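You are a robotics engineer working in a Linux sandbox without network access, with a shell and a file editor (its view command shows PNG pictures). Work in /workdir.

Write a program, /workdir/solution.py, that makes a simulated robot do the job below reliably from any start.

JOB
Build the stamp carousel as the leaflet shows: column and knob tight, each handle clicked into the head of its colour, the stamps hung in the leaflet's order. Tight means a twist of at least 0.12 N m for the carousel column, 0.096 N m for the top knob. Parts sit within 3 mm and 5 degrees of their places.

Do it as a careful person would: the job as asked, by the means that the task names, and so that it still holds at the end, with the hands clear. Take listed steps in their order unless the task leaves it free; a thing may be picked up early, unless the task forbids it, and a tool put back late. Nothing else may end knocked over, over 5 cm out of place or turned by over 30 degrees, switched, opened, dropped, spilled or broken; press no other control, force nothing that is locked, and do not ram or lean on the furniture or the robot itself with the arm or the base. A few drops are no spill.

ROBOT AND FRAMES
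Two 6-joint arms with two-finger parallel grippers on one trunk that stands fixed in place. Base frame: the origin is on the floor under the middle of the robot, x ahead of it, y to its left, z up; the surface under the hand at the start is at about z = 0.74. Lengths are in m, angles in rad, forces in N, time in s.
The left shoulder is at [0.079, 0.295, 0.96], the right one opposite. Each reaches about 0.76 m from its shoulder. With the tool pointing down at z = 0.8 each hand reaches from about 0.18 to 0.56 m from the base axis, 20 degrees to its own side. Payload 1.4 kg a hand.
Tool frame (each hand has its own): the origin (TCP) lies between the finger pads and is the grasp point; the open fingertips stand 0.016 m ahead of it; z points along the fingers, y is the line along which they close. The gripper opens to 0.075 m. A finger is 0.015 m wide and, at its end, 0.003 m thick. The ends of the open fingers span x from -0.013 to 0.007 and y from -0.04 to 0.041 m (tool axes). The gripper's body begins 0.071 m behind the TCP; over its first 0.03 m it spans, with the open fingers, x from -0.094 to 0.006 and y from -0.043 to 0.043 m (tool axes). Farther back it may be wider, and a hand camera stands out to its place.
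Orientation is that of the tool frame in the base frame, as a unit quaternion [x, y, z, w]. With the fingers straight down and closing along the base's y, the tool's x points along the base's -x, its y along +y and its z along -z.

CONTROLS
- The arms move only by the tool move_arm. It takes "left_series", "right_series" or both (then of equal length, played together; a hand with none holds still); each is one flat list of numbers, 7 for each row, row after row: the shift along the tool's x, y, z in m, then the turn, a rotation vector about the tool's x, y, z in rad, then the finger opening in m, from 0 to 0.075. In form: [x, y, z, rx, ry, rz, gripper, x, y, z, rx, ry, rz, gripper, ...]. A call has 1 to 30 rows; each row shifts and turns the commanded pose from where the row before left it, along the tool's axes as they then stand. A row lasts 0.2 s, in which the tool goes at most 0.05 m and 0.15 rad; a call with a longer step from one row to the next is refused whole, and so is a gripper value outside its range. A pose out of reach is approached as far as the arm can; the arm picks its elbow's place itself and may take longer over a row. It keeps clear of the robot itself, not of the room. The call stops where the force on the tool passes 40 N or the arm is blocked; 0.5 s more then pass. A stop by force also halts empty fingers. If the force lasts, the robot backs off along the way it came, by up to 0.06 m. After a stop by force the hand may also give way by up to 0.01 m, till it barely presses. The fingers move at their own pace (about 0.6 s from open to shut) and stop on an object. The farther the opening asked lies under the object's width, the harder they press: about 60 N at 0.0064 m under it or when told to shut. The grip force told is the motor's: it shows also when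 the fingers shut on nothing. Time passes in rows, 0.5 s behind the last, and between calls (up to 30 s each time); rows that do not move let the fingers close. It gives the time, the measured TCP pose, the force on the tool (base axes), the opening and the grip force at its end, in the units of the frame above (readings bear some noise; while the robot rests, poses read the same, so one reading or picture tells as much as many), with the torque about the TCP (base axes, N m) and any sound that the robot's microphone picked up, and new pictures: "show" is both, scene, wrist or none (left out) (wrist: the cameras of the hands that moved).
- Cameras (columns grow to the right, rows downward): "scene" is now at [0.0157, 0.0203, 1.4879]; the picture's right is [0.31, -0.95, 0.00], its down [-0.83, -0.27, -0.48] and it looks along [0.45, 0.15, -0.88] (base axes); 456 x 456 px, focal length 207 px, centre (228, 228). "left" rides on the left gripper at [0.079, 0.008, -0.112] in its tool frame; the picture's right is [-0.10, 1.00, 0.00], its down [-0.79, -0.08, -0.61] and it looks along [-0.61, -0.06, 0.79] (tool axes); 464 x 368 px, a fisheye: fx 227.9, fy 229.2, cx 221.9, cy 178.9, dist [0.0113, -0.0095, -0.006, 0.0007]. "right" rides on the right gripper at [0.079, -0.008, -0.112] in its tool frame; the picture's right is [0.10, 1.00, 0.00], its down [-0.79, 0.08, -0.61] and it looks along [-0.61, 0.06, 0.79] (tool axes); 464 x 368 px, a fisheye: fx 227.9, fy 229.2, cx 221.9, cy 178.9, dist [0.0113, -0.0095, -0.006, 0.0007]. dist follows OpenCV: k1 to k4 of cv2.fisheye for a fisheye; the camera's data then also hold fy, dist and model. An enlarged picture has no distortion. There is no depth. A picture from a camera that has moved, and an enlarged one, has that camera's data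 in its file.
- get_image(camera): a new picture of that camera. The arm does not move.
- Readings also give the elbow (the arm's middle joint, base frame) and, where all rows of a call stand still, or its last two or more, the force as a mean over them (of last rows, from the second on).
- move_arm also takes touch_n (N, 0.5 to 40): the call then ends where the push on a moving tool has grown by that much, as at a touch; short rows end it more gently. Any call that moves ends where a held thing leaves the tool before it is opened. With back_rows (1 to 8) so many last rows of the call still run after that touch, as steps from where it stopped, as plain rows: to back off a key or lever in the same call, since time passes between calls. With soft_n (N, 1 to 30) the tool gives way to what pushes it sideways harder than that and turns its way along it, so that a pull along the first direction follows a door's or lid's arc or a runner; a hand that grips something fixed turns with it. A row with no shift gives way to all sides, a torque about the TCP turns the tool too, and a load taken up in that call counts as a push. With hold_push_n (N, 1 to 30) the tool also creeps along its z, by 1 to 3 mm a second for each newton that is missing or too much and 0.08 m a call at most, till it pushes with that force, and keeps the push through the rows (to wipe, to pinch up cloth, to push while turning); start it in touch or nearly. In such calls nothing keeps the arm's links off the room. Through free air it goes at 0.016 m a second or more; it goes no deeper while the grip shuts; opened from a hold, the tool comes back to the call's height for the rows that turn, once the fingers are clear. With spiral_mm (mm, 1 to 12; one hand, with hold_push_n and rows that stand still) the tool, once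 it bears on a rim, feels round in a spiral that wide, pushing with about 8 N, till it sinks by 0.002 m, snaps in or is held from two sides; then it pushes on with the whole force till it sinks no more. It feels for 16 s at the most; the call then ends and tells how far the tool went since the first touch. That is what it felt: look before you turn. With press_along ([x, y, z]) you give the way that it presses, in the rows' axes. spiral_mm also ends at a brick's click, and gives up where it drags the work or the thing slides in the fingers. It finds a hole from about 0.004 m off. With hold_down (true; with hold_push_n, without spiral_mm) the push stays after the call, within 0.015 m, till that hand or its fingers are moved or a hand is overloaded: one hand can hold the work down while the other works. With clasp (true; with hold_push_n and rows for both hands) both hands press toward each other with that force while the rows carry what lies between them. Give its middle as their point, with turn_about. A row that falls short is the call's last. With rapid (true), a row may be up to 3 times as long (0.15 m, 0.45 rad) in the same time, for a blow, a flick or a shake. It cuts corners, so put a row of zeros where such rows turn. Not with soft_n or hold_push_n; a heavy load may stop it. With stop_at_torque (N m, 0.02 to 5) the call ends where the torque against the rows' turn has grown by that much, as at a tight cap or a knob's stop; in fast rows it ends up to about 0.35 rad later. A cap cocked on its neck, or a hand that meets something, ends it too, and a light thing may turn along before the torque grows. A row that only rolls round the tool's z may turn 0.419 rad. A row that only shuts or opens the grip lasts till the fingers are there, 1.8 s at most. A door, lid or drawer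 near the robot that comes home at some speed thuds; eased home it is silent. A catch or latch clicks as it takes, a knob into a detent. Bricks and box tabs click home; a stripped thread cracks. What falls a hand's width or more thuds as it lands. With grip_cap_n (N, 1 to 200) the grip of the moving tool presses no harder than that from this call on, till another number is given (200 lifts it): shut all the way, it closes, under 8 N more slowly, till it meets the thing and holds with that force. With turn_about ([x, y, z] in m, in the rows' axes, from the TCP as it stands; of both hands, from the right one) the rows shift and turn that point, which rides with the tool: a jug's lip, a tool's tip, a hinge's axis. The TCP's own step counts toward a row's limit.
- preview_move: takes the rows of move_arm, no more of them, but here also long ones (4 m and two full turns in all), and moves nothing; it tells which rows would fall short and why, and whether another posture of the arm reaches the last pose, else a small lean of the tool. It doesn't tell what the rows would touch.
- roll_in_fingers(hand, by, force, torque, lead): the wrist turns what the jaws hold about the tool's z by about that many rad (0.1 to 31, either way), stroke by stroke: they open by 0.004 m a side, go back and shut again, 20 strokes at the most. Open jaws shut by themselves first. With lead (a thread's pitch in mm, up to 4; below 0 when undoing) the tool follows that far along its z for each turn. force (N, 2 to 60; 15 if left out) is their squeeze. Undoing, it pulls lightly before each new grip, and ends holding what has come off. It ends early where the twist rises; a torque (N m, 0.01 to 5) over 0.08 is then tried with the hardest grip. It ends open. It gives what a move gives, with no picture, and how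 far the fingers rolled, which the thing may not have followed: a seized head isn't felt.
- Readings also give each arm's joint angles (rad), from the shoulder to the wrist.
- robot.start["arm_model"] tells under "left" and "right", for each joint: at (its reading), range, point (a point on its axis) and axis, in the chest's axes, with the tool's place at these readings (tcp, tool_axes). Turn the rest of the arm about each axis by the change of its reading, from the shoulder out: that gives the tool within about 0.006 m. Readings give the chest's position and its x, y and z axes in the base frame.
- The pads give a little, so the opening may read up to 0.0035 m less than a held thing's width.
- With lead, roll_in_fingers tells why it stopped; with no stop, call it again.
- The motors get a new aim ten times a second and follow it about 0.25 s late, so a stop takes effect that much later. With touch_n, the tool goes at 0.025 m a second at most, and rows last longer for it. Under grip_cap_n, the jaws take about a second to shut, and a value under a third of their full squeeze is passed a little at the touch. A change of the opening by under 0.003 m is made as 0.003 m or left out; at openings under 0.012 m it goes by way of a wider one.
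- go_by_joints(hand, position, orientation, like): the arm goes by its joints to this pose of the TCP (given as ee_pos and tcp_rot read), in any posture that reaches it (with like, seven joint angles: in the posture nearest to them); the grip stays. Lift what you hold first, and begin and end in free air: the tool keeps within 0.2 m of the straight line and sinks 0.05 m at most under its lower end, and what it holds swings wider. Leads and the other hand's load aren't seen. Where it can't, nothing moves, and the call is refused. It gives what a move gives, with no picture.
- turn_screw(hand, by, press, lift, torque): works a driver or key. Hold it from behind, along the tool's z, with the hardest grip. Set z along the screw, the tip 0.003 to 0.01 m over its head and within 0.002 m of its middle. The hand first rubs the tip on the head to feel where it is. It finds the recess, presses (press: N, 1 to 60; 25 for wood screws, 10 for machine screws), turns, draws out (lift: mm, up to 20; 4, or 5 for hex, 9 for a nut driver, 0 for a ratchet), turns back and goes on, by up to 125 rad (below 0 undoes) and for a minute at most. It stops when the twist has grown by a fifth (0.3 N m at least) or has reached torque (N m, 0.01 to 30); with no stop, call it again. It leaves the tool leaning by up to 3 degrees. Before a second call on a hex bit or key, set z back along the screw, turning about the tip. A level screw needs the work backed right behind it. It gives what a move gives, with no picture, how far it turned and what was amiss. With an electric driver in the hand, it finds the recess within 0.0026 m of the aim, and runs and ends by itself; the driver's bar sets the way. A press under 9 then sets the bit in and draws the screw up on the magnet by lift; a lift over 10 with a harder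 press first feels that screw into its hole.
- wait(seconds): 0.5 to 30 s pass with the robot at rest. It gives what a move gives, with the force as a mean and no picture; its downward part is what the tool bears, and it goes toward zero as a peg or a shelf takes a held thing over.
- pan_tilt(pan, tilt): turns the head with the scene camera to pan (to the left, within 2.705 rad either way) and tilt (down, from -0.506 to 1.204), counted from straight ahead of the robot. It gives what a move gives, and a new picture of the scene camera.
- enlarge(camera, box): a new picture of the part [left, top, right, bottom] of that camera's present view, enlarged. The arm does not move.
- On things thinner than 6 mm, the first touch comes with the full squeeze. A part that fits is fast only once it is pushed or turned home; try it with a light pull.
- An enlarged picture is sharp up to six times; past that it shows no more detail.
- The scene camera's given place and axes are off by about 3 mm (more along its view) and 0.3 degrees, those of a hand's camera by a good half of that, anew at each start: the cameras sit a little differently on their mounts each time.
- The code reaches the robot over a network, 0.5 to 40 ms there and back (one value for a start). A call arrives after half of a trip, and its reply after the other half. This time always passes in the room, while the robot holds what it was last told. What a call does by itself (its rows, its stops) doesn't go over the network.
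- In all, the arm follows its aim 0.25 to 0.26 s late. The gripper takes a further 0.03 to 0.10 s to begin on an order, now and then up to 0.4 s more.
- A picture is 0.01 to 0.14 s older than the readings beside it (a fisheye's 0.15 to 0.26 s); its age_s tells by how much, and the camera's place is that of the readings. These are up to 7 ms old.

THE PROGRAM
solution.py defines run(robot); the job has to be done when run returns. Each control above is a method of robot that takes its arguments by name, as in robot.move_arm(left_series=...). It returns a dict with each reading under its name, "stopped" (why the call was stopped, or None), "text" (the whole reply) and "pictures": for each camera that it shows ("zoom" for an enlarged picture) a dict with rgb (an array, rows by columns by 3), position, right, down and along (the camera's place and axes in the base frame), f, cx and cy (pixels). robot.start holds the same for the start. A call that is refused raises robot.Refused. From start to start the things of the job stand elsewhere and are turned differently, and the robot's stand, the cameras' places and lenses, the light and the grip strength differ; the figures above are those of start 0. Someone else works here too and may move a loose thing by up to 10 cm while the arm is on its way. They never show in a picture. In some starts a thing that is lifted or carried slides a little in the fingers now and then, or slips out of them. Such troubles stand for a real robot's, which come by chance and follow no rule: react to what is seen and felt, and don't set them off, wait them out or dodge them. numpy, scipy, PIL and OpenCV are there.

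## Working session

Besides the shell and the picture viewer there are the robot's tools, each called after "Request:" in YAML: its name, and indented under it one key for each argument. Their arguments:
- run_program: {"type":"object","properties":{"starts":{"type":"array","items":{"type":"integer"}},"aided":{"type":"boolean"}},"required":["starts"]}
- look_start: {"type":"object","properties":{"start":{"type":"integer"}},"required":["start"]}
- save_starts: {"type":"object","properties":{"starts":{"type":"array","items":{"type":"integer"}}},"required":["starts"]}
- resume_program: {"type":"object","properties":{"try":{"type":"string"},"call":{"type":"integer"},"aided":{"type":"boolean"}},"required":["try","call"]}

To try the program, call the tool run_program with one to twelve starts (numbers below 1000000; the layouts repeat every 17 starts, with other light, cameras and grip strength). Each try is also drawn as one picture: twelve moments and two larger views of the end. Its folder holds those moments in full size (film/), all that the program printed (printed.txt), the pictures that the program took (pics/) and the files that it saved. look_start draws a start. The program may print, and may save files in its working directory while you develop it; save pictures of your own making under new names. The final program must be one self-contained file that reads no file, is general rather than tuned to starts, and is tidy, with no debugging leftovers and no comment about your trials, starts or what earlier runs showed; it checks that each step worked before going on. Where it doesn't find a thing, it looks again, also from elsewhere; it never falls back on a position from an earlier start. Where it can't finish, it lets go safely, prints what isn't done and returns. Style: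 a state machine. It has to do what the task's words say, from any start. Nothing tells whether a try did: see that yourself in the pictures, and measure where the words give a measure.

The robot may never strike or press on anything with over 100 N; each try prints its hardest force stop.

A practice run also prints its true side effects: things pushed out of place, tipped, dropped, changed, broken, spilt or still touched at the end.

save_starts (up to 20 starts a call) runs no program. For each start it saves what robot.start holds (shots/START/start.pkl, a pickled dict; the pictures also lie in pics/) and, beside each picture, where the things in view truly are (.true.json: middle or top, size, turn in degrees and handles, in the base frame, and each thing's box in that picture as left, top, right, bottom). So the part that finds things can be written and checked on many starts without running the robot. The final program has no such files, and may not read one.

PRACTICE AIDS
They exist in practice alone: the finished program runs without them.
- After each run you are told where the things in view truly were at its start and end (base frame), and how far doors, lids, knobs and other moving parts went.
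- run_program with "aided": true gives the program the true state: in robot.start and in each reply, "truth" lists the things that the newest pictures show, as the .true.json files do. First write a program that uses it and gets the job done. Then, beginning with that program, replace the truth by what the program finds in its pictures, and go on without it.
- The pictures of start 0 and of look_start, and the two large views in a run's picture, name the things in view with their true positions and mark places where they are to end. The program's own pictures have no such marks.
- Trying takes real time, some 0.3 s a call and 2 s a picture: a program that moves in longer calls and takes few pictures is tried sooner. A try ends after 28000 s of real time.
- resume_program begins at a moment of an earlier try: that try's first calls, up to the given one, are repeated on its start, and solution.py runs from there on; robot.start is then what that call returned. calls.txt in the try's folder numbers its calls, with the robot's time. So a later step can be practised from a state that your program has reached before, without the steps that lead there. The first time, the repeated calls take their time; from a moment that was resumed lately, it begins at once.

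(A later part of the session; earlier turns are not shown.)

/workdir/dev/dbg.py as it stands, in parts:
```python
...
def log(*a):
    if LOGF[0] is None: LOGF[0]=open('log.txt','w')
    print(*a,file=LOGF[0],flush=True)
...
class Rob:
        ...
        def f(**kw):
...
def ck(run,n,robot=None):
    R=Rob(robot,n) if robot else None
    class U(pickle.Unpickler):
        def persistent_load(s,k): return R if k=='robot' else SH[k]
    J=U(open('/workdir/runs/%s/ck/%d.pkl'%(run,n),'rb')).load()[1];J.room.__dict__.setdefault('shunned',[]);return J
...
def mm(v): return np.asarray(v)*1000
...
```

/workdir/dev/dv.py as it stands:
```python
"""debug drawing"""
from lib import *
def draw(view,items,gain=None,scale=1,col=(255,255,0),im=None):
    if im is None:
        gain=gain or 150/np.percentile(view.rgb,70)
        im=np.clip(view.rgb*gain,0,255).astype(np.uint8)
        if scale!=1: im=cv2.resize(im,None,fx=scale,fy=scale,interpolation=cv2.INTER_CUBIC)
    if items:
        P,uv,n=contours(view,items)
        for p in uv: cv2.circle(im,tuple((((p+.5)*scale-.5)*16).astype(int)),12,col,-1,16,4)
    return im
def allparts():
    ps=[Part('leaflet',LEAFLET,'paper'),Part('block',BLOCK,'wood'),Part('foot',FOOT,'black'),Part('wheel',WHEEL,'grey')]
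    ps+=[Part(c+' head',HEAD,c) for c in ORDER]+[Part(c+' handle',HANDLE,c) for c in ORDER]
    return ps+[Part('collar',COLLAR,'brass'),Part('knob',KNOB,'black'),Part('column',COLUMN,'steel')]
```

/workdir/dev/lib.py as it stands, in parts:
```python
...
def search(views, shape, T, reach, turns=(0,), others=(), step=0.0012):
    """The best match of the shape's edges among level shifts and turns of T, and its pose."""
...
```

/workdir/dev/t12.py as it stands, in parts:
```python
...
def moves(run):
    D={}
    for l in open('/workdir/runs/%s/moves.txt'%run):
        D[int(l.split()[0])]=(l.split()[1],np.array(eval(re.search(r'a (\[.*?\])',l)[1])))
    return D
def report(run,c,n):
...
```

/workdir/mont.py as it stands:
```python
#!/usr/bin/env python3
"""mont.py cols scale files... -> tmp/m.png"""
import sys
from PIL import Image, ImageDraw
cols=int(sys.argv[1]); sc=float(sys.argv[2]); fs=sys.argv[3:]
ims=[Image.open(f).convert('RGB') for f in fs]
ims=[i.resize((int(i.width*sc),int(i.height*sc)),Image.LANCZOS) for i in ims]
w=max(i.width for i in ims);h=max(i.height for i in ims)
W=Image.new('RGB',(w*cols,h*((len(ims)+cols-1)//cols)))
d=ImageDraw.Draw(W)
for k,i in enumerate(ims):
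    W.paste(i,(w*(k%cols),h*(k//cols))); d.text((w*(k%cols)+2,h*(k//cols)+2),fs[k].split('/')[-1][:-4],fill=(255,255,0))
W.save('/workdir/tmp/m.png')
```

View /workdir/tmp/m.png

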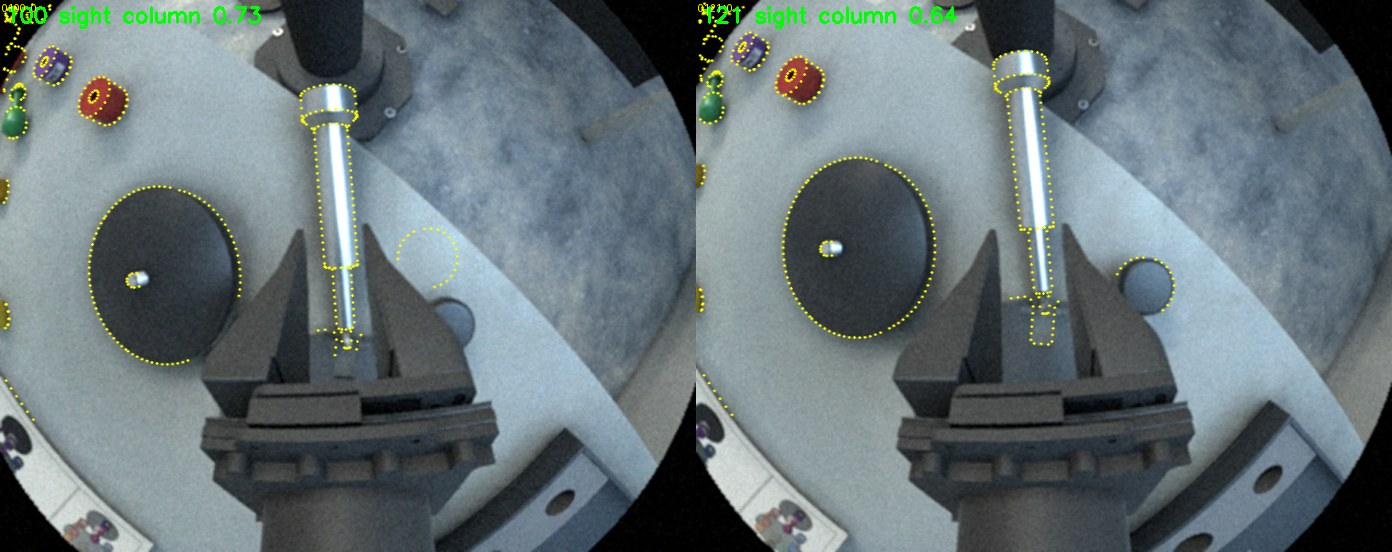

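```bash
cd /workdir/runs; ls 057_start30/v | awk '$0>="0569" && $0<="0604"' | tr '\n' ' '; awk '/\[82[0-9]\]/,/\[836\]/' 057_start37/log.txt | cut -c1-150 | head -14; python3 /workdir/mont.py 2 1.1 057_start30/v/0576_0.jpg 057_start37/v/0830_0.jpg 057_start30/v/0581_0.jpg 057_start37/v/0835_0.jpg; cat /workdir/dev/src/15_shapes.py
```

```text
0569_0.jpg 0576_0.jpg 0581_0.jpg 0591_0.jpg 0593_0.jpg 0603_0.jpg 0603_1.jpg   [821] sight foot 0.85 [-0.1  0.   0.   0.5]
  [821] wheel tilt 51 stamps [-1.2  0.2 -0. ] [-0.3  0.1 -0. ] [ 0.5 -0.2  0. ]
== [821] JOIN ['green stamp']  robot 1582 s, real 2253 s
  [821] take green head right grip 1 lean 53 merit -0.67 at [689.6 -80.5 752. ]
  [823] locate(0) 0.91 [ 0.9  0.6 -0.  -1.   1.1 -3. ]
  [823] sight green head 0.85 [ 0.  -0.1 -0.  -0. ]
  [824] settle(0) [ 0.  -0.3  1.  -1.9  1.6 -0.5]
  [826] settle(1) [-0.3  0.   0.2  1.7  1.7  6.2]
  [827] took: opening 28.4 (width 30.0)
  [828] put green head at [401.1 142.3 752. ]
  [830] locate(0) 0.90 [-0.6  1.2 -0.5 -2.3  1.   1.7]
  [830] hold 0.82 [ -5.3   0.2  13.3  -0.  -62.4   0. ]
  [835] locate(0) 0.83 [ 0.8 -0.4 -0.1 -0.6  0.3 -3.1]
  [835] sight green head 0.84 [ -8.4 -12.   -0.   -0.5]
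# ---------------------------------------------------------------- shapes of the parts

def strokes(lines, step):
    """Points and tangents along straight lines given by their ends."""
    P, D = [np.zeros((0, 3))], [np.zeros((0, 3))]
    for a, b in np.asarray(lines, float):
        count = int(np.clip(norm(b - a) / step, 0, 40))
        P.append(a + (b - a) * ((np.arange(count) + 0.5) / max(count, 1))[:, None])
        D.append(np.tile(unit(b - a), (count, 1)))
    return np.vstack(P), np.vstack(D)


class Round:
    """A solid of revolution about z. Its outline runs from bottom to top; all sizes are given in mm.

    rims are the mouths of holes (facing up or down) and steps, bulb is the height of its thickest place, tilts are the ways it can rest."""

    CELL, ROOM = 0.0005, 0.04

    def __init__(self, outline, rims=(), bulb=0, tilts=(0,)):
        self.outline = np.array(outline, float) / 1000
        self.rims = np.array(rims, float).reshape(-1, 3) / [1000, 1000, 1]
        self.bulb, self.tilts = bulb / 1000 * UP, np.radians(tilts)
        self.length, self.radius = self.outline[-1, 1], self.outline[:, 0].max()
        self.middle, self.size = UP * self.length / 2, np.hypot(self.radius, self.length / 2)
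        self.ends = np.array([0 * UP, self.length * UP])
        step = np.diff(self.outline, axis=0)
        self.sides, self.normals = norm(step), unit(np.c_[step[:, 1], -step[:, 0]])
        self.levels = self.outline[:, 1] + np.arange(len(self.outline)) * 1e-9
        cells = np.stack(np.meshgrid(np.arange(0, self.radius + self.ROOM, self.CELL),
                                     np.arange(-self.ROOM, self.length + self.ROOM, self.CELL), indexing='ij'), -1)
        off = cells[:, :, None] - self.outline[:-1]
        off -= step * np.clip((off * step).sum(-1) / self.sides ** 2, 0, 1)[..., None]
        self.field = norm(off).min(-1) * np.where(cells[..., 0] < self.radius_at(cells[..., 1]), -1, 1)

    def radius_at(self, z):
        return np.interp(z, self.levels, self.outline[:, 0], left=-1, right=-1)

    def distance(self, P):
        cell = np.stack([np.hypot(P[..., 0], P[..., 1]), P[..., 2] + self.ROOM], -1) / self.CELL
        kept = np.clip(cell, 0, np.array(self.field.shape) - 1)
        index = kept.round().astype(int)
        return self.field[index[..., 0], index[..., 1]] + norm(cell - kept) * self.CELL * 0.8

    def resting(self, tilt, yaw, floor=TABLE):
        """Its pose at rest with the bulb over the origin; yaw is the way that its bottom end points."""
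        T = pose(rot(UP * yaw) @ rot([0, -tilt, 0]))
        return shifted(T, UP * (floor - self.lowest(T)) - flat(carry(T, self.bulb)))

    def lowest(self, T):
        r, z = self.outline.T
        return T[2, 3] + np.min(z * T[2, 2] - r * np.hypot(T[2, 0], T[2, 1]))

    def blocks(self):
        """Convex blocks of corner points that make up the solid."""
        ring = bearing(np.linspace(0, 2 * np.pi, 32, endpoint=False))
        rings = [r * ring + z * UP for r, z in self.outline[1:-1]]
        return [np.vstack(pair) for pair in zip(rings, rings[1:])]

    @cached_property
    def skin(self):
        step = 0.012
        P = strokes([(r0 * bearing(0) + z0 * UP, r1 * bearing(0) + z1 * UP)
                     for (r0, z0), (r1, z1) in zip(self.outline, self.outline[1:])], step)[0][:, ::2]
        return np.vstack([r * bearing(np.linspace(0, 2 * np.pi, int(4 + 3 * r / step) * 2, endpoint=False)) + z * UP
                          for r, z in np.vstack([P, self.outline[1:-1]])])

    def hides(self, P, eye, margin=0.0):
        """Whether the solid lies between the eye and each point (own frame)."""
        way = unit(eye - P)
        nearest = ((self.middle - P) * way).sum(1)
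        lo, hi = np.maximum(nearest - self.size, 0.0008), np.minimum(nearest + self.size, norm(eye - P))
        tried = (hi > lo) & (norm(P + nearest[:, None] * way - self.middle) < self.size + margin)
        t = lo[tried, None] + (hi - lo)[tried, None] * np.linspace(0, 1, 64) ** 1.5
        Q = P[tried, None] + t[..., None] * way[tried, None]
        tried[tried] = (np.hypot(Q[..., 0], Q[..., 1]) < self.radius_at(Q[..., 2]) + margin).any(1)
        return tried

    def edges(self, eye, step):
        """Points and tangents of the edges seen from the eye (own frame); the solid lies to their right."""
        P, D = [], []
        er, ea = np.hypot(eye[0], eye[1]), np.arctan2(eye[1], eye[0])

        def circle(r):
            return ea + np.linspace(0, 2 * np.pi, int(np.clip(2 * np.pi * r / step, 12, 140)), endpoint=False)

        def add(r, z, a, out, upright=False):
            P.append(np.c_[r * np.cos(a), r * np.sin(a), z + 0 * a])
            along = out[0] * UP - out[1] * bearing(a) if upright else bearing(a + np.pi / 2)
            D.append(along * np.sign((np.cross(along, out[0] * bearing(a) + out[1] * UP) * (eye - P[-1])).sum(1))[:, None])

        for i, (r, z) in enumerate(self.outline[1:-1], 1):
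            n0, n1 = self.normals[i - 1], self.normals[i]
            a = circle(r)
            w0, w1 = ((n[0] * (er * np.cos(a - ea) - r) + n[1] * (eye[2] - z)) * side / norm(eye)
                      for n, side in zip((n0, n1), self.sides[i - 1:]))
            if n0[0] * n1[1] - n0[1] * n1[0] > 0:
                add(r, z, a[(w0 * w1 < 0) | (np.minimum(w0, w1) > step) & (n0 @ n1 < 0.35)], n0 + n1)
        for i, n in enumerate(self.normals):
            (r0, z0), (r1, z1) = self.outline[i:i + 2]
            c = (r0 - n[1] * (eye[2] - z0) / n[0]) / max(er, 1e-9) if n[0] > 0.05 else 2
            count = int(self.sides[i] / step * np.hypot(er, 1e-9) / norm(eye))
            if abs(c) < 1 and count:
                t = (np.arange(count) + 0.5) / count
                for side in (1, -1):
                    add(r0 + t * (r1 - r0), z0 + t * (z1 - z0), ea + side * np.arccos(c) + 0 * t, n, True)
        for r, z, facing in self.rims:
            if not facing or (eye[2] - z) * facing > 0.15 * er:
                add(r, z, circle(r), (-1, 0) if facing else (0, 1))
        P, D = np.vstack(P), np.vstack(D)
        seen = ~self.hides(P, eye, -0.0001)
        return P[seen], D[seen]


class Wheel(Round):
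    """The disc with its hub and its six slots, the first of them along x."""

    SLOT = np.array([(79.5, -9.5, 0), (76, -6.2, 0), (52, -6.2, 0), (52, 6.2, 0), (76, 6.2, 0), (79.5, 9.5, 0)]) / 1000
    THICK = 0.004

    def edges(self, eye, step):
        P, D = super().edges(eye, step)
        keep = (np.hypot(P[:, 0], P[:, 1]) < 0.07) | (np.cos(6 * np.arctan2(P[:, 1], P[:, 0])) < 0.7)
        lines = []
        for k in range(6):
            corners = self.SLOT @ rot(UP * k * np.pi / 3).T
            for a, b in zip(corners, corners[1:]):
                faces = np.cross(b - a, UP) @ (eye - a) > 0
                lines.append(np.array([a, b]) + UP * self.THICK * (faces != (eye[2] > 0)))
        Q, E = strokes(lines, step)
        seen = ~self.hides(Q + UP * 0.005, eye)
        return np.vstack([P[keep], Q[seen]]), np.vstack([D[keep], E[seen]])


class Slab:
    """A box centred over its origin, with ellipses (x, y and half axes) marked on its top; sizes in mm."""

    def __init__(self, size, marks):
        self.half, self.marks = np.array(size) / 2000, np.array(marks) / 1000
        self.middle, self.size = self.half * UP, norm(self.half)
        self.bulb, self.ends = self.middle, np.array([-self.half, self.half])

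    def distance(self, P):
        out = np.abs(P - self.middle) - self.half
        return norm(np.maximum(out, 0)) + np.minimum(out.max(-1), 0)

    def blocks(self):
        return [self.middle + self.half * [(x, y, z) for x in (1, -1) for y in (1, -1) for z in (1, -1)]]

    def hides(self, P, eye, margin=0.0):
        t = (self.middle + np.array([self.half, -self.half])[:, None] - P) / (unit(eye - P) + 1e-12)
        return np.minimum(t.max(0).min(1), norm(eye - P)) > np.maximum(t.min(0).max(1), 0.0008)

    def edges(self, eye, step):
        lines, seen = [], eye - self.middle
        for along in range(3):
            i, j = (along + 1) % 3, (along + 2) % 3
            for si, sj in ((1, 1), (1, -1), (-1, 1), (-1, -1)):
                wi = (si * seen[i] - self.half[i]) / norm(seen) * 2 * self.half[j]
                wj = (sj * seen[j] - self.half[j]) / norm(seen) * 2 * self.half[i]
                if wi * wj < 0 or min(wi, wj) > step:
                    corner = np.zeros((2, 3))
                    corner[:, i], corner[:, j], corner[:, along] = si, sj, (1, -1)
                    lines.append(self.middle + self.half * corner)
        P, D = strokes(lines, step)
        for x, y, a, b in self.marks if seen[2] > 0 else ():
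            t = np.linspace(0, 2 * np.pi, int(np.clip(6 * a / step, 8, 40)), endpoint=False)
            P = np.vstack([P, bearing(t) * [a, b, 0] + [x, y, 2 * self.half[2]]])
            D = np.vstack([D, unit(bearing(t + np.pi / 2) * [a, b, 0])])
        return P, D


HEAD = Round([(0, 0), (14, 0), (14, 1.5), (15, 1.5), (15, 23.7), (0, 23.7)], [(4.5, 23.7, 1)], 12, (0, 180, 90))
HANDLE = Round([(0, 0), (2.6, 0), (3.8, 1.4), (3.8, 10), (8.7, 10), (8.7, 13.8), (4.9, 13.8), (4.9, 40), (10.7, 40),
                (13, 46), (13, 57.5), (8.2, 62), (0, 64.8)], (), 51.5, (83.1,))
STAMP = Round([(0, 0), (14, 0), (14, 1.5), (15, 1.5), (15, 23.7), (8.7, 23.7), (8.7, 27.5), (4.9, 27.5), (4.9, 53.7), (10.7, 53.7),
               (13, 59.7), (13, 71.2), (8.2, 75.7), (0, 78.5)], (), 65.2, (0, 91.5))
COLUMN = Round([(0, 0), (15, 0), (15, 14), (9, 20), (9, 95), (5, 95), (5, 129.3), (4.4, 130), (2.7, 130), (2.7, 141),
                (1.9, 142), (0, 142)], [(4.5, 0, -1), (15, 14, 0), (9, 20, 0), (9, 95, 0)], 60, (0, 94.2))
KNOB = Round([(0, 0), (9.6, 0), (9.6, 14), (14, 14), (14.7, 15.2), (14.7, 26.3), (12.7, 28), (0, 28)], (), 18, (0, 180, 90))
COLLAR = Round([(0, 0), (11.9, 0), (11.9, 11), (0, 11)], [(5.5, 11, 1), (5.5, 0, -1)], 5.5, (0, 90))
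FOOT = Round([(0, 0), (55.5, 0), (55.5, 11.7), (54.8, 12.7), (53, 13.3), (14, 22), (3.9, 22), (3.9, 32), (3, 34), (0, 34)])
WHEEL = Wheel([(0, 0), (80, 0), (80, 4), (14, 4), (14, 24), (0, 24)], [(5.5, 24, 1)])
CAROUSEL = Round([(0, 0), (56, 0), (56, 67), (75, 67), (81, 117), (73, 147), (15, 158), (0, 158)])
BLOCK = Slab((110, 180, 16), [(x, y, 4.5, 4.5) for x in (31, -31) for y in (65, 0, -65)])
LEAFLET = Slab((300, 422, 2), [(68, 164, 22, 36), (-106, -119.5, 34, 34)])
LEAFLET_LEAN = 0.534

# The heights on a head at which a handle is clear of it, meets it and is home.
PEG_CLEAR, PEG_MEETS, PEG_HOME = 0.031, 0.0237, 0.0137
```

View /workdir/tmp/m.png

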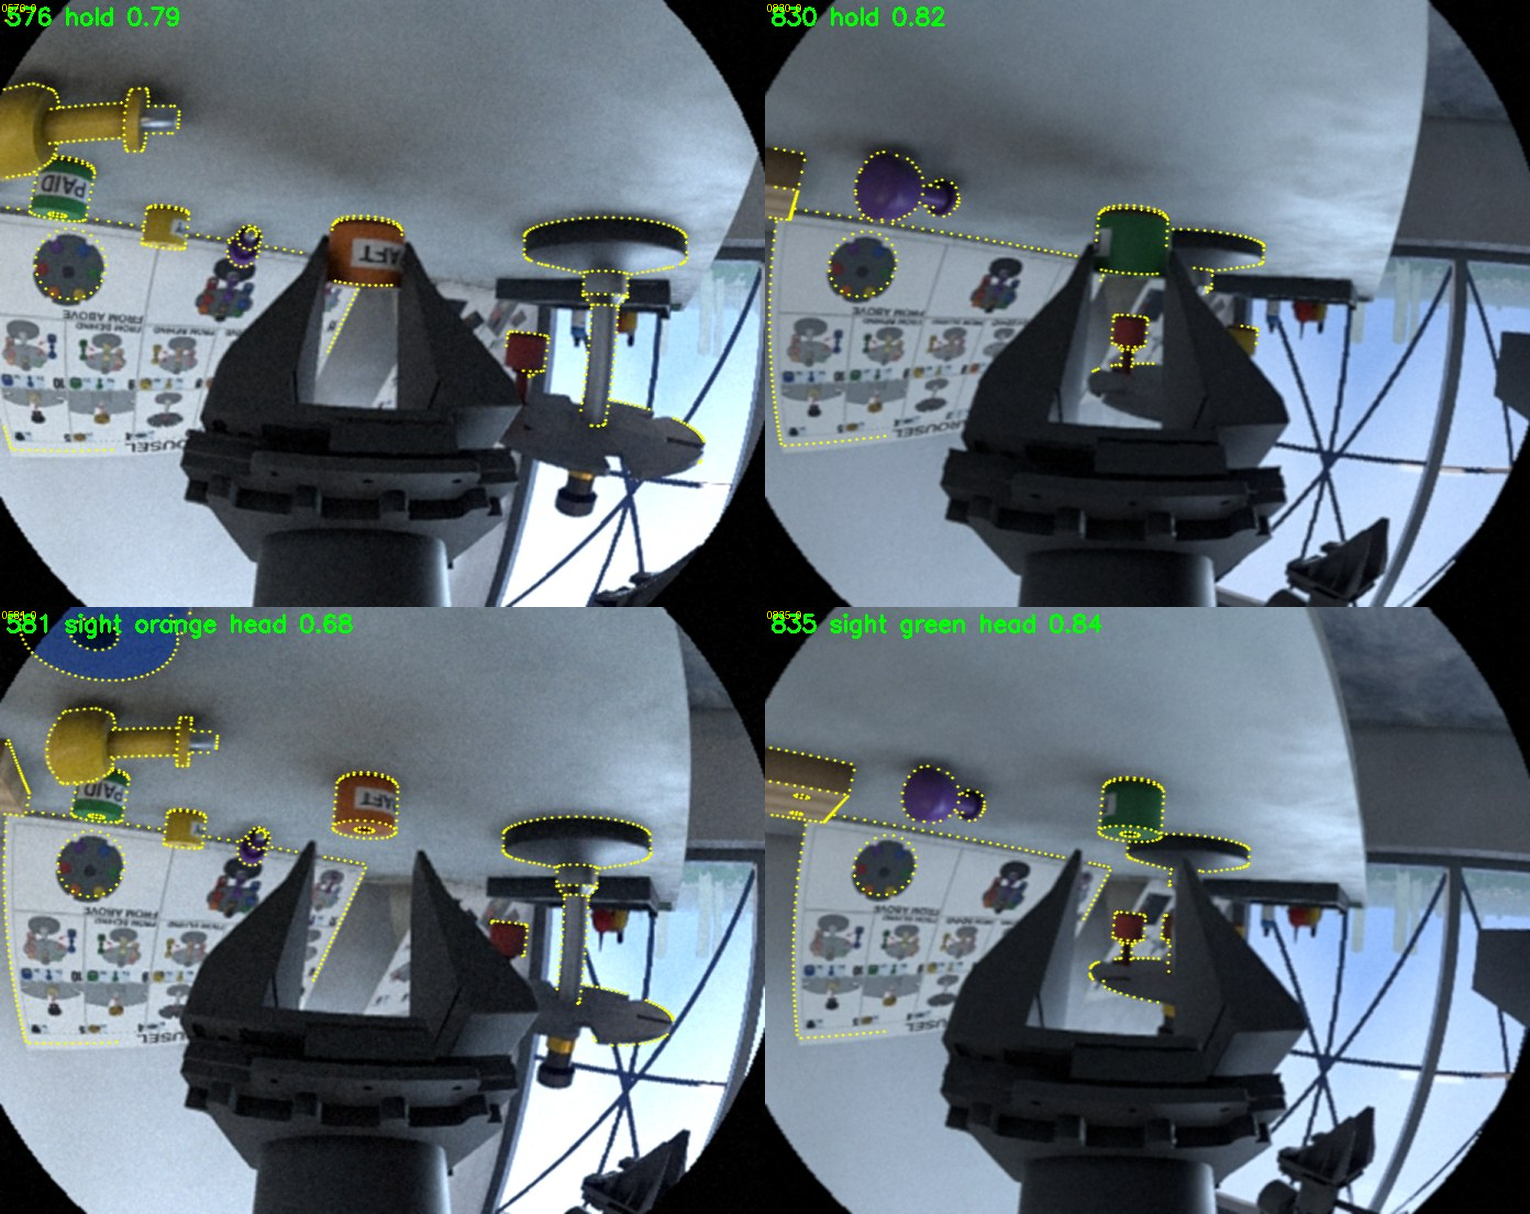

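```bash
cd /workdir/runs; awk '/\[331\] take/,/\[450\]/' 057_start37/log.txt | cut -c1-110 | grep -v "lower 13[0-7]\.. ()" | head -100;  awk '/\[472\] took/,/LOOK/' 057_start37/log.txt | cut -c1-110; python3 - <<'E'
import glob,re,numpy as np
for d in sorted(glob.glob('/workdir/runs/05[67]_*')):
    S={'l':[],'r':[]}
    for l in open(d+'/moves.txt'):
        m=re.search(r'(\w) [\d.]+ rows (\d+) a .* short \[(.*?)\] pull \[.*?\] ?(.*)',l)
        if int(m[2])>7 and not m[4].strip(): S[m[1]].append([float(x) for x in m[3].split()])
    print(d[-11:],*[np.sqrt(np.mean(np.square(S[k]),0)).round(1) for k in 'lr'])
E
```

```text
  [331] take knob left grip 0 lean 0 merit -0.12 at [403.1 108.  758. ]
  [333] locate(0) 0.92 [ 0.6  0.1 -0.5  3.4 -0.1  0.5]
  [333] sight knob 0.97 [-0.   0.2 -0.  -0. ]
  [336] settle(2) [-0.1  0.   0.6 -1.9 -6.7 -1.5]
  [337] settle(0) [ 0.3  0.1 -0.1 -2.3 -0.7  1.9]
  [338] took: opening 28.9 (width 29.4)
  [342] locate(0) 0.93 [ 0.2  0.1  0.1  0.1 -0.4  0.3]
  [343] hold 0.86 [ 0.3  0.5 -0.4 -0.1 29.5  0. ]
  [343] sight column 0.80 [-0.1 -0.3  0.   4.6]
  [344] lower 147.0 () -> [  0.9  -0.2 147.3] [-2.7  1.5] from [ -0.1  -0.1 150.5] [-2.5 26.5]
  [346] lower 138.0 (1.0,) -> [  0.5  -1.  138.6] [2.1 5.9] from [ -0.   -0.4 142.7] [9.2 5.7]
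  [347] lower 135.3 (3.0,) -> [  0.   -0.2 138.8] [-1.5  5.3] from [ -1.   -0.5 138.6] [2.1 5.9]
  [348] twist -1.85 -> 0.02 Nm [  1.3   0.6 137.7] open 28.9
== [348] TIGHTEN ['knob']  robot 700 s, real 1102 s
  [351] twist 1.85 -> -0.00 Nm [  1.4   0.9 138.4] open 41.9
  [354] twist 0.90 -> 0.04 Nm [ -0.1   0.5 137.2] open 29.0
  [355] twist 0.00 -> 0.06 Nm [ -0.1   0.2 137.4] open 29.0
  [356] twist -0.90 -> 0.08 Nm [  0.4   0.4 137.1] open 29.0
  [357] twist -1.85 -> 0.03 Nm [  1.1   0.8 136.9] open 29.0
  [360] twist 1.85 -> -0.01 Nm [  1.5   0.3 138.2] open 41.0
  [363] twist 0.90 -> 0.07 Nm [ -0.    0.5 136.8] open 28.7
  [364] twist 0.00 -> 0.04 Nm [ -0.4   0.6 136.4] open 28.7
  [365] twist -0.90 -> 0.05 Nm [  0.3   0.7 136.6] open 28.7
  [366] twist -1.85 -> 0.05 Nm [  1.2  -0.1 136.3] open 28.7
  [369] twist 1.85 -> -0.02 Nm [ -0.5   0.2 136.4] open 41.8
  [372] twist 0.90 -> 0.07 Nm [  0.3   0.5 136.1] open 28.9
  [373] twist 0.00 -> 0.03 Nm [  0.3   0.9 135.9] open 28.9
  [374] twist -0.90 -> 0.05 Nm [  0.8   0.1 135.9] open 28.9
  [375] twist -1.85 -> 0.04 Nm [  1.2  -0.4 135.8] open 28.9
  [378] twist 1.85 -> -0.00 Nm [  0.4   1.7 136.5] open 40.9
  [381] twist 0.90 -> 0.09 Nm [  0.7   1.5 135.6] open 29.0
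  [382] twist 0.00 -> 0.05 Nm [  1.2   0.4 135.4] open 29.0
  [383] twist -0.90 -> 0.04 Nm [  1.5  -0.7 135.2] open 29.0
  [384] twist -1.85 -> 0.01 Nm [  0.6  -0.8 135.2] open 29.0
  [387] twist 1.85 -> 0.00 Nm [  0.8   0.7 136.5] open 41.0
  [390] twist 0.90 -> 0.05 Nm [  0.1   0.6 135.1] open 28.6
  [391] twist 0.00 -> 0.04 Nm [ -0.2   0.  134.8] open 28.6
  [392] twist -0.90 -> 0.08 Nm [  0.2   0.2 134.6] open 28.6
  [393] twist -1.85 -> 0.06 Nm [  1.2   0.3 134.7] open 28.6
  [396] twist 1.85 -> 0.01 Nm [  0.5   1.2 136.4] open 41.5
  [399] twist 0.90 -> 0.03 Nm [  0.5   0.5 134.3] open 28.3
  [400] twist 0.00 -> 0.06 Nm [  0.8   0.5 134.1] open 28.3
  [401] twist -0.90 -> 0.03 Nm [  1.    0.1 134.1] open 28.3
  [402] twist -1.85 -> 0.05 Nm [  0.9  -0.3 134. ] open 28.3
  [405] twist 1.85 -> 0.00 Nm [  0.6   0.6 134.6] open 41.3
  [408] twist 0.90 -> 0.06 Nm [  0.2   0.2 134.1] open 28.3
  [409] twist 0.00 -> 0.03 Nm [  0.2   1.  133.9] open 28.3
  [410] twist -0.90 -> 0.05 Nm [  0.9   0.6 133.6] open 28.3
  [411] twist -1.85 -> 0.06 Nm [  0.8  -0.1 133.9] open 28.3
  [414] twist 1.85 -> 0.00 Nm [  1.3   1.1 134.8] open 41.3
  [417] twist 0.90 -> 0.05 Nm [  0.3   1.  133.6] open 27.8
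  [418] twist 0.00 -> 0.02 Nm [  0.9   0.2 133.5] open 27.8
  [419] twist -0.90 -> 0.04 Nm [  1.4  -0.2 133.4] open 27.8
  [420] twist -1.85 -> 0.04 Nm [  0.7  -1.4 133.4] open 27.8
  [423] twist 1.85 -> -0.01 Nm [  1.1   0.7 133.8] open 41.8
  [426] twist 0.90 -> 0.07 Nm [ -0.4   0.1 133.2] open 27.7
  [427] twist 0.00 -> 0.05 Nm [ -0.6   0.9 132.8] open 27.7
  [428] twist -0.90 -> 0.03 Nm [  0.3   0.8 132.9] open 27.7
  [429] twist -1.85 -> 0.05 Nm [  1.2   0.7 132.9] open 27.7
  [432] twist 1.85 -> -0.01 Nm [ -0.6   1.8 133.5] open 41.8
  [435] twist 0.90 -> 0.05 Nm [  0.6   1.3 132.7] open 27.4
  [436] twist 0.00 -> 0.19 Nm [ -0.3  -0.3 132.6] open 27.4
  [438] twist -1.00 -> 0.00 Nm [  0.7   0.2 133.9] open 41.3
  [441] twist -1.30 -> 0.17 Nm [  0.6   0.4 133.4] open 26.9
  [443] twist 1.85 -> 0.03 Nm [  0.2   0.9 134.4] open 41.9
  [446] twist 0.90 -> 0.13 Nm [ -0.5  -0.2 134.1] open 26.6
  [447] twist 0.00 -> 0.16 Nm [ -0.6   0.7 134.3] open 26.6
  [448] twist -0.90 -> 0.06 Nm [ -2.8   2.8 134.8] open 26.5
  [449] STOPPED: stopped in row 10 (left hand): the held thing left the tool; the commanded pose is now the me
!! [450] Setback: the left arm stopped: stopped in row 10 (left hand): the held thing left the tool; the comma
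  [472] took: opening 27.4 (width 29.4)
  [474] twist 1.85 -> 0.01 Nm [  0.3   0.4 137.4] open 41.4
  [475] lower 137.3 () -> [  0.5   0.2 137.4] [-1.5 -1.3] from [  0.3  -0.4 137.4] [-0.8 -2.8]
  [477] twist 0.90 -> 0.26 Nm [  1.2   1.3 137.5] open 28.2
  [479] twist -1.00 -> 0.04 Nm [ -0.5  -0.2 136.9] open 41.2
  [480] lower 137.5 () -> [ -0.7  -0.3 136.8] [2.3 3.4] from [ -0.1  -0.5 136.9] [1.  4.4]
  [482] twist -1.30 -> 0.21 Nm [ -0.1   1.1 137.7] open 28.1
  [484] twist 0.20 -> 0.00 Nm [  0.6   1.1 137.5] open 41.0
  [485] lower 137.7 () -> [ -2.5  -0.3 137.5] [11.2  0.8] from [  0.7   1.1 137.5] [-1.9 -0.4]
  [487] twist -0.10 -> 0.19 Nm [  0.3  -1.3 138. ] open 28.1
  [489] twist 1.40 -> 0.04 Nm [  0.    1.5 138.2] open 41.0
  [490] lower 138.0 () -> [ -0.    0.9 138.1] [ 0.2 -1.3] from [  1.5   0.3 138.2] [ 0.  -0.6]
  [492] twist 1.10 -> 0.18 Nm [  1.   2. 138.] open 28.1
== [495] LOOK ['red stamp']  robot 1035 s, real 1513 s
056_start48 [3.2 4.6 5.7 4.9 5.5 3.5] [2.3 3.9 5.5 5.5 4.6 3.8]
056_start49 [3.9 4.2 7.  7.2 4.9 4.3] [3.5 5.  6.7 5.5 6.9 2.9]
056_start50 [5.2 4.8 7.8 6.7 6.2 5.2] [2.7 4.6 4.6 4.9 4.5 4.2]
056_start51 [4.  5.  4.9 4.8 5.4 4.2] [3.8 4.4 6.5 5.7 3.8 4.3]
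056_start53 [4.4 5.1 6.5 5.  3.7 5.1] [3.1 4.2 6.2 6.1 3.  3.2]
056_start54 [4.9 5.2 6.3 5.3 8.4 5.1] [2.7 4.  3.9 5.7 3.6 3.5]
056_start55 [2.1 3.1 9.1 7.7 9.  7.7] [2.9 3.5 3.8 4.3 4.2 2.9]
056_start56 [4.6 5.5 6.9 5.4 4.7 5.6] [3.  3.9 6.6 4.9 5.6 4.8]
056_start59 [ 4.5  7.5 11.2  8.5  6.2  5.5] [4.1 4.8 6.9 6.3 4.6 5.2]
056_start62 [3.5 6.1 8.  5.5 6.7 5.8] [4.2 4.6 5.7 6.  4.  4.7]
056_start63 [2.9 1.9 5.1 4.5 5.8 2.5] [5.1 6.3 4.7 6.3 6.6 6.7]
056_start64 [3.4 4.3 5.2 4.  4.8 3.5] [3.  3.8 6.3 5.1 3.5 4. ]
057_start17 [2.6 4.6 4.9 4.2 4.8 3.3] [2.8 3.2 3.9 4.3 2.8 3.2]
057_start19 [3.  5.4 8.6 7.4 4.  6. ] [2.9 3.6 5.3 6.6 3.  3.1]
057_start24 [2.9 2.7 4.4 5.  2.9 4.2] [3.1 3.7 4.2 3.8 5.1 5.4]
057_start26 [3.9 4.8 6.4 6.6 4.2 4.4] [3.5 5.6 8.5 6.8 3.3 4.9]
057_start27 [3.9 4.7 6.2 6.  4.5 4.1] [2.8 3.4 5.2 5.  3.1 4.7]
057_start28 [3.4 4.9 6.5 6.1 5.  5.5] [2.8 4.5 5.3 5.  3.2 4.2]
057_start29 [3.  4.2 5.7 4.4 6.8 5.4] [3.2 3.6 5.5 5.2 3.5 4.3]
057_start30 [3.9 5.8 7.9 7.2 4.9 4.2] [3.7 5.9 8.7 6.8 4.4 5.6]
057_start31 [3.5 3.4 4.7 4.3 5.5 3.9] [2.7 4.3 5.3 4.6 4.1 4.6]
057_start32 [3.2 4.1 5.8 5.1 4.4 3.5] [2.4 4.1 6.4 4.  6.5 2.6]
057_start33 [4.4 5.5 4.2 3.8 4.8 5.6] [2.8 4.5 5.  4.3 5.  4.8]
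057_start37 [2.9 4.1 5.3 4.6 5.3 2.9] [3.  4.3 5.7 5.1 3.6 3.3]
```

```bash
cd /workdir/dev; python3 - <<'E'
from dbg import *
import glob
for d in sorted(glob.glob('/workdir/runs/05[67]_*')):
    run=d.split('/')[-1];n=max(int(f[:-4]) for f in os.listdir(d+'/ck'));J=ck(run,n)
    L=open(d+'/log.txt').read().splitlines();out=[];st=None
    for l in L:
        if l.startswith('=='):
            if st: out.append('%s drift %.1f end %.1f open %s'%(st,tot,z,op))
            st=re.search(r"\['(\w+)",l)[1][:3] if 'TIGHTEN' in l else None;tot=0
        elif st and ' lower ' in l:
            v=[float(x) for x in re.findall(r'-?\d+\.\d*',l)];tot+=v[3]-v[0]
        elif st and 'twist' in l:
            v=[float(x) for x in re.findall(r'-?\d+\.\d*',l)];z=v[4];op=v[5]
    print(run,'trim max',[mm(np.abs(A.trim).max(0)).round().astype(int).tolist() for A in J.arms],*out)
E
```

```text
056_start48 trim max [[1, 2, 0, 2, 4, 1], [2, 2, 4, 0, 1, 0]] col drift -0.3 end 22.4 open 17.0 kno drift 3.3 end 135.5 open 28.1
056_start49 trim max [[3, 2, 6, 5, 3, 3], [1, 2, 4, 1, 2, 0]] col drift -0.4 end 22.6 open 17.1 kno drift 0.6 end 130.1 open 29.1
056_start50 trim max [[2, 1, 1, 4, 2, 3], [1, 6, 7, 5, 4, 4]] col drift -4.0 end 22.3 open 17.1 kno drift -5.2 end 129.5 open 28.9
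056_start51 trim max [[5, 5, 1, 1, 6, 5], [3, 1, 0, 3, 2, 2]] col drift -4.8 end 21.9 open 16.9 kno drift -4.4 end 130.1 open 28.8
056_start53 trim max [[7, 5, 4, 3, 3, 3], [2, 2, 2, 1, 2, 1]] col drift -0.2 end 22.3 open 17.2 kno drift -1.4 end 131.3 open 28.8
056_start54 trim max [[7, 7, 2, 1, 10, 3], [2, 4, 4, 0, 2, 3]] col drift 1.1 end 21.9 open 17.1 kno drift -7.0 end 129.9 open 28.8
056_start55 trim max [[1, 1, 2, 1, 0, 1], [1, 1, 0, 1, 1, 1]]
056_start56 trim max [[2, 7, 8, 4, 1, 4], [1, 2, 1, 1, 2, 2]] col drift -0.5 end 23.2 open 17.0 kno drift -6.4 end 132.5 open 28.5
056_start59 trim max [[3, 5, 7, 5, 3, 6], [3, 2, 1, 2, 0, 1]] col drift -4.1 end 22.8 open 17.0 kno drift -0.4 end 131.2 open 28.9
056_start62 trim max [[1, 5, 2, 3, 2, 8], [2, 2, 4, 3, 1, 2]] col drift -3.6 end 23.4 open 16.8 kno drift 7.2 end 135.8 open 26.9
056_start63 trim max [[1, 1, 1, 0, 1, 1], [2, 1, 1, 2, 1, 1]]
056_start64 trim max [[2, 3, 5, 3, 5, 1], [3, 2, 4, 3, 1, 1]] col drift 1.0 end 24.0 open 16.9 kno drift -0.9 end 132.3 open 29.1
057_start17 trim max [[2, 5, 3, 2, 7, 5], [3, 1, 3, 2, 1, 1]] col drift -2.9 end 22.0 open 17.2 kno drift -2.2 end 130.0 open 28.9
057_start19 trim max [[2, 7, 4, 6, 0, 5], [2, 3, 4, 3, 1, 1]] col drift 0.0 end 22.5 open 17.0 kno drift 0.9 end 130.8 open 28.8
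057_start24 trim max [[1, 0, 1, 1, 0, 1], [0, 2, 1, 1, 2, 2]]
057_start26 trim max [[4, 4, 7, 4, 3, 6], [3, 1, 2, 1, 2, 2]] col drift -2.6 end 21.9 open 17.0 kno drift -3.8 end 132.5 open 28.9
057_start27 trim max [[7, 5, 8, 6, 5, 3], [1, 1, 1, 2, 2, 4]] col drift -1.8 end 22.5 open 17.0 kno drift -4.9 end 132.0 open 28.7
057_start28 trim max [[2, 3, 4, 4, 3, 4], [2, 2, 3, 2, 2, 2]] col drift -3.0 end 25.8 open 16.8 kno drift 9.8 end 135.4 open 26.7
057_start29 trim max [[3, 3, 4, 6, 2, 4], [3, 3, 4, 3, 2, 5]] col drift 1.6 end 22.6 open 17.0 kno drift 0.2 end 133.1 open 29.0
057_start30 trim max [[5, 2, 3, 3, 4, 4], [4, 3, 4, 6, 3, 1]] col drift -1.1 end 22.6 open 17.0 kno drift 10.7 end 132.4 open 26.9
057_start31 trim max [[5, 2, 2, 1, 2, 3], [3, 3, 4, 2, 2, 2]] col drift 2.0 end 22.1 open 16.8 kno drift -4.1 end 132.7 open 28.9
057_start32 trim max [[1, 2, 5, 5, 3, 1], [1, 1, 1, 2, 2, 1]] col drift -1.0 end 21.9 open 17.0 kno drift -0.4 end 130.8 open 28.6
057_start33 trim max [[9, 4, 2, 2, 8, 1], [2, 4, 7, 3, 2, 5]] col drift -3.0 end 21.9 open 17.2 kno drift -5.5 end 129.8 open 29.0
057_start37 trim max [[5, 0, 2, 1, 1, 3], [2, 3, 3, 4, 2, 3]] col drift 0.9 end 22.3 open 16.9 kno drift 10.0 end 134.8 open 26.5 kno drift -0.7 end 138.0 open 28.1
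```

```bash
cd /workdir/runs; grep -A14 "\[527\] STOPPED" 057_start31/log.txt | cut -c1-200; cat /workdir/dev/src/10_geometry.py | sed -n 95,201p; cd /workdir/dev; python3 - <<'E'
from t12 import *
report('057_start31',519,525)
E
grep -l "STOPPED REACH" /workdir/runs/*/log.txt
```

```text
  [527] STOPPED REACH: clock: 1100.7
left_ee_pos: [0.2532, 0.4227, 1.0218]
left_tcp_rot: [-0.265, 0.962, 0.026, 0.059]
left_wrist_force: [-0.7, -0.8, 0.0]
left_ft_torque: [-0.01, 0.01, 0.02]
left_opening: 0.0355
left_grasp_force: 0.2
left_joint angles: [-0.552, -0.101, 0.0, 1.74, 1.375, 1.588, -0.016]
left_elbow: [0.0539,
!! [528] Setback: the right arm stopped: a pose is out of reach
== [528] RECOVER ['orange stamp']  robot 1102 s, real 1672 s
  [530] STOPPED REACH: clock: 1103.2
left_ee_pos: [0.2533, 0.4227, 1.0218]
left_tcp_rot: [-0.265, 0.962, 0.026, 0.059]
left_wrist_force: [0.2, -0.2, 0.0]
    count = int(max(norm(q - p) / step, norm(turn) / (8 * step))) + 1
    return np.array([moved(A, np.r_[q - p, turn] * t, p) for t in np.arange(1, count + 1) / count])


# ---------------------------------------------------------------- kinematics

SHOULDER = {'left': np.array([0.06, 0.3, 0.96]), 'right': np.array([0.06, -0.3, 0.96])}
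UPPER, FORE, FORE_BEND = 0.264, np.hypot(0.245, 0.06), np.arctan2(0.06, 0.245)
WRIST, HAND = 0.074, np.array([0.044, 0.0, 0.1663])
LOWEST = np.array([-2.5, -1.536, 0.42, -1.536, -1.536, -2.059])
HIGHEST = np.array([2.5, 2.059, 3.054, 1.536, 1.536, 2.059])


def chain(side, a):
    """Tool pose, and a point and the axis of each joint, for joint angles of shape (..., 6)."""
    a = np.asarray(a, float)
    out, across = bearing(a[..., 0]), bearing(a[..., 0] + np.pi / 2)
    a2, a3, a4, a5, a6 = (a[..., j, None] for j in range(1, 6))

    def ray(angle):
        return np.sin(angle) * out + np.cos(angle) * UP

    shoulder = SHOULDER[side] + 0.02 * out
    elbow = shoulder + UPPER * ray(a2)
    wrist = elbow + FORE * ray(a2 + a3 - FORE_BEND)
    u, k = ray(a2 + a3 + a4), ray(a2 + a3 + a4 - np.pi / 2)
    centre = wrist + WRIST * u
    z = np.cos(a5) * u + np.sin(a5) * across
    x = -np.cos(a6) * k - np.sin(a6) * (np.cos(a5) * across - np.sin(a5) * u)
    R = np.stack([x, np.cross(z, x), z], -1)
    points = np.stack([SHOULDER[side] + 0 * out, shoulder, elbow, wrist, centre, centre], -2)
    return pose(R, centre + R @ HAND), points, np.stack([UP + 0 * out, across, across, across, k, -z], -2)


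def jacobian(side, a, point=None):
    T, points, axes = chain(side, a)
    return np.vstack([np.cross(axes, (T[:3, 3] if point is None else point) - points).T, axes.T])


def inverse_chain(side, T):
    """Elbow-up joint angles for tool poses of shape (..., 4, 4); NaN where out of reach."""
    x, z = T[..., :3, 0], T[..., :3, 2]
    d = T[..., :3, 3] - T[..., :3, :3] @ HAND - SHOULDER[side]
    a1 = np.arctan2(d[..., 1], d[..., 0])
    out, across = bearing(a1), bearing(a1 + np.pi / 2)
    a5 = np.arcsin(np.clip((z * across).sum(-1), -1, 1))
    pitch = np.arctan2((z * out).sum(-1), z[..., 2]) % (2 * np.pi)
    s, c = np.sin(pitch), np.cos(pitch)
    r, h = (d * out).sum(-1) - 0.02 - WRIST * s, d[..., 2] - WRIST * c
    cosine = (r * r + h * h - UPPER ** 2 - FORE ** 2) / (2 * UPPER * FORE)
    bend = np.arccos(np.where(np.abs(cosine) <= 1, cosine, np.nan))
    a2 = np.arctan2(r, h) - np.arctan2(FORE * np.sin(bend), UPPER + FORE * cosine)
    xo, xa, xu = (x * out).sum(-1), (x * across).sum(-1), x[..., 2]
    a6 = np.arctan2(np.sin(a5) * (s * xo + c * xu) - np.cos(a5) * xa, c * xo - s * xu)
    return np.stack([a1, a2, bend + FORE_BEND, pitch - a2 - bend - FORE_BEND, a5, a6], -1)


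def gravity_load(side, a):
    """Rough torque of the arm's own weight at each joint."""
    T, p, axes = chain(side, a)
    centres = np.array([(p[1] + p[2]) / 2, (p[2] + p[3]) / 2, (p[3] + p[4]) / 2, p[4], carry(T, [-0.04, 0, -0.08])])
    beyond = np.array([1.3, 1.0, 0.45, 0.35, 0.7]) * 9.81 * (np.arange(1, 6) >= np.arange(6)[:, None])
    return (np.cross(beyond @ centres - beyond.sum(1)[:, None] * p, -UP) * axes).sum(1)


def read_joints(side, reply):
    """Motor angles, sharpened by the finer readings of the tool and the elbow."""
    s, q = (1 if side == 'right' else -1), reply[side + '_joint angles']
    q = np.array([s * q[0], q[1], q[3], q[4], s * (np.pi / 2 - q[5]), -s * q[6]])
    T, points, axes = chain(side, q)
    J, elbow = jacobian(side, q), np.zeros((3, 6))
    elbow[:, :2] = np.cross(axes[:2], points[2] - points[:2]).T
    turn = rotvec(Rot.from_quat(reply[side + '_tcp_rot']).as_matrix() @ T[:3, :3].T)
    A = np.vstack([7 * J[:3], J[3:], 7 * elbow, np.eye(6)])
    b = np.r_[7 * (reply[side + '_ee_pos'] - T[:3, 3]), turn, 7 * (reply[side + '_elbow'] - points[2]), np.zeros(6)]
    return q + np.linalg.lstsq(A, b, rcond=None)[0]


def camera_mount(side):
    s = 1 if side == 'left' else -1
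    right, along = unit([-0.0975 * s, 0.9952, 0]), np.array([-0.6094, -0.0597 * s, 0.7906])
    along = unit(along - right * (right @ along))
    return pose(np.column_stack([right, np.cross(along, right), along]), [0.079, 0.0077 * s, -0.1127])


def tool_axes(heading, lean=0.0):
    """Tool pointing down, its camera on the side away from the heading, its tip leaning to the heading."""
    heading, lean = np.broadcast_arrays(np.asarray(heading, float), np.asarray(lean, float))
    y = bearing(heading + np.pi / 2)
    z = np.sin(lean)[..., None] * bearing(heading) - np.cos(lean)[..., None] * UP
    return np.stack([np.cross(y, z), y, z], -1)


# Slices through a finger: z, x of its front and back edge, y of its inner and outer face.
FINGER = np.array([(16, 4, -6, 0, 2.5), (5, 5, -12, 0, 4.5), (-10, 5, -21, 0, 8), (-33, 6, -49, 1, 19),
                   (-50, 6, -84, 2, 27), (-62, 6, -97, 2, 29)]) / 1000


def hand_blocks(opening):
    """The hand as convex blocks of corner points, in the tool frame."""
    blocks = [np.array([(x, y, z) for x in (0.006, -0.097) for y in (-0.055, 0.055) for z in (-0.06, -0.085)])]
    for s in (1, -1):
        rings = [[(x, s * (opening / 2 + y), z) for x in (x0, x1) for y in (y0, y1)] for z, x0, x1, y0, y1 in FINGER]
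        blocks += [np.array(a + b) for a, b in zip(rings, rings[1:])]
    return blocks


057_start31 525 r [ 1.26  1.03  1.4   0.87 -0.61  1.3 ] tcp [0.324 0.05  0.767] 
 elbow [ 0.143 -0.067  1.091] wrist [0.209 0.128 0.946] centre [0.207 0.117 0.873] cam [0.32  0.051 0.919] 
 tool axes [[0.69, -0.41, 0.6], [-0.51, -0.86, -0.01], [0.52, -0.3, -0.8]]
   table 0.00940973634080633 [-0.072  0.033 -0.05   0.014]
   platform -0.020579573138667238 [-0.044  0.    -0.175  0.046]
/workdir/runs/057_start24/log.txt
/workdir/runs/057_start31/log.txt
```

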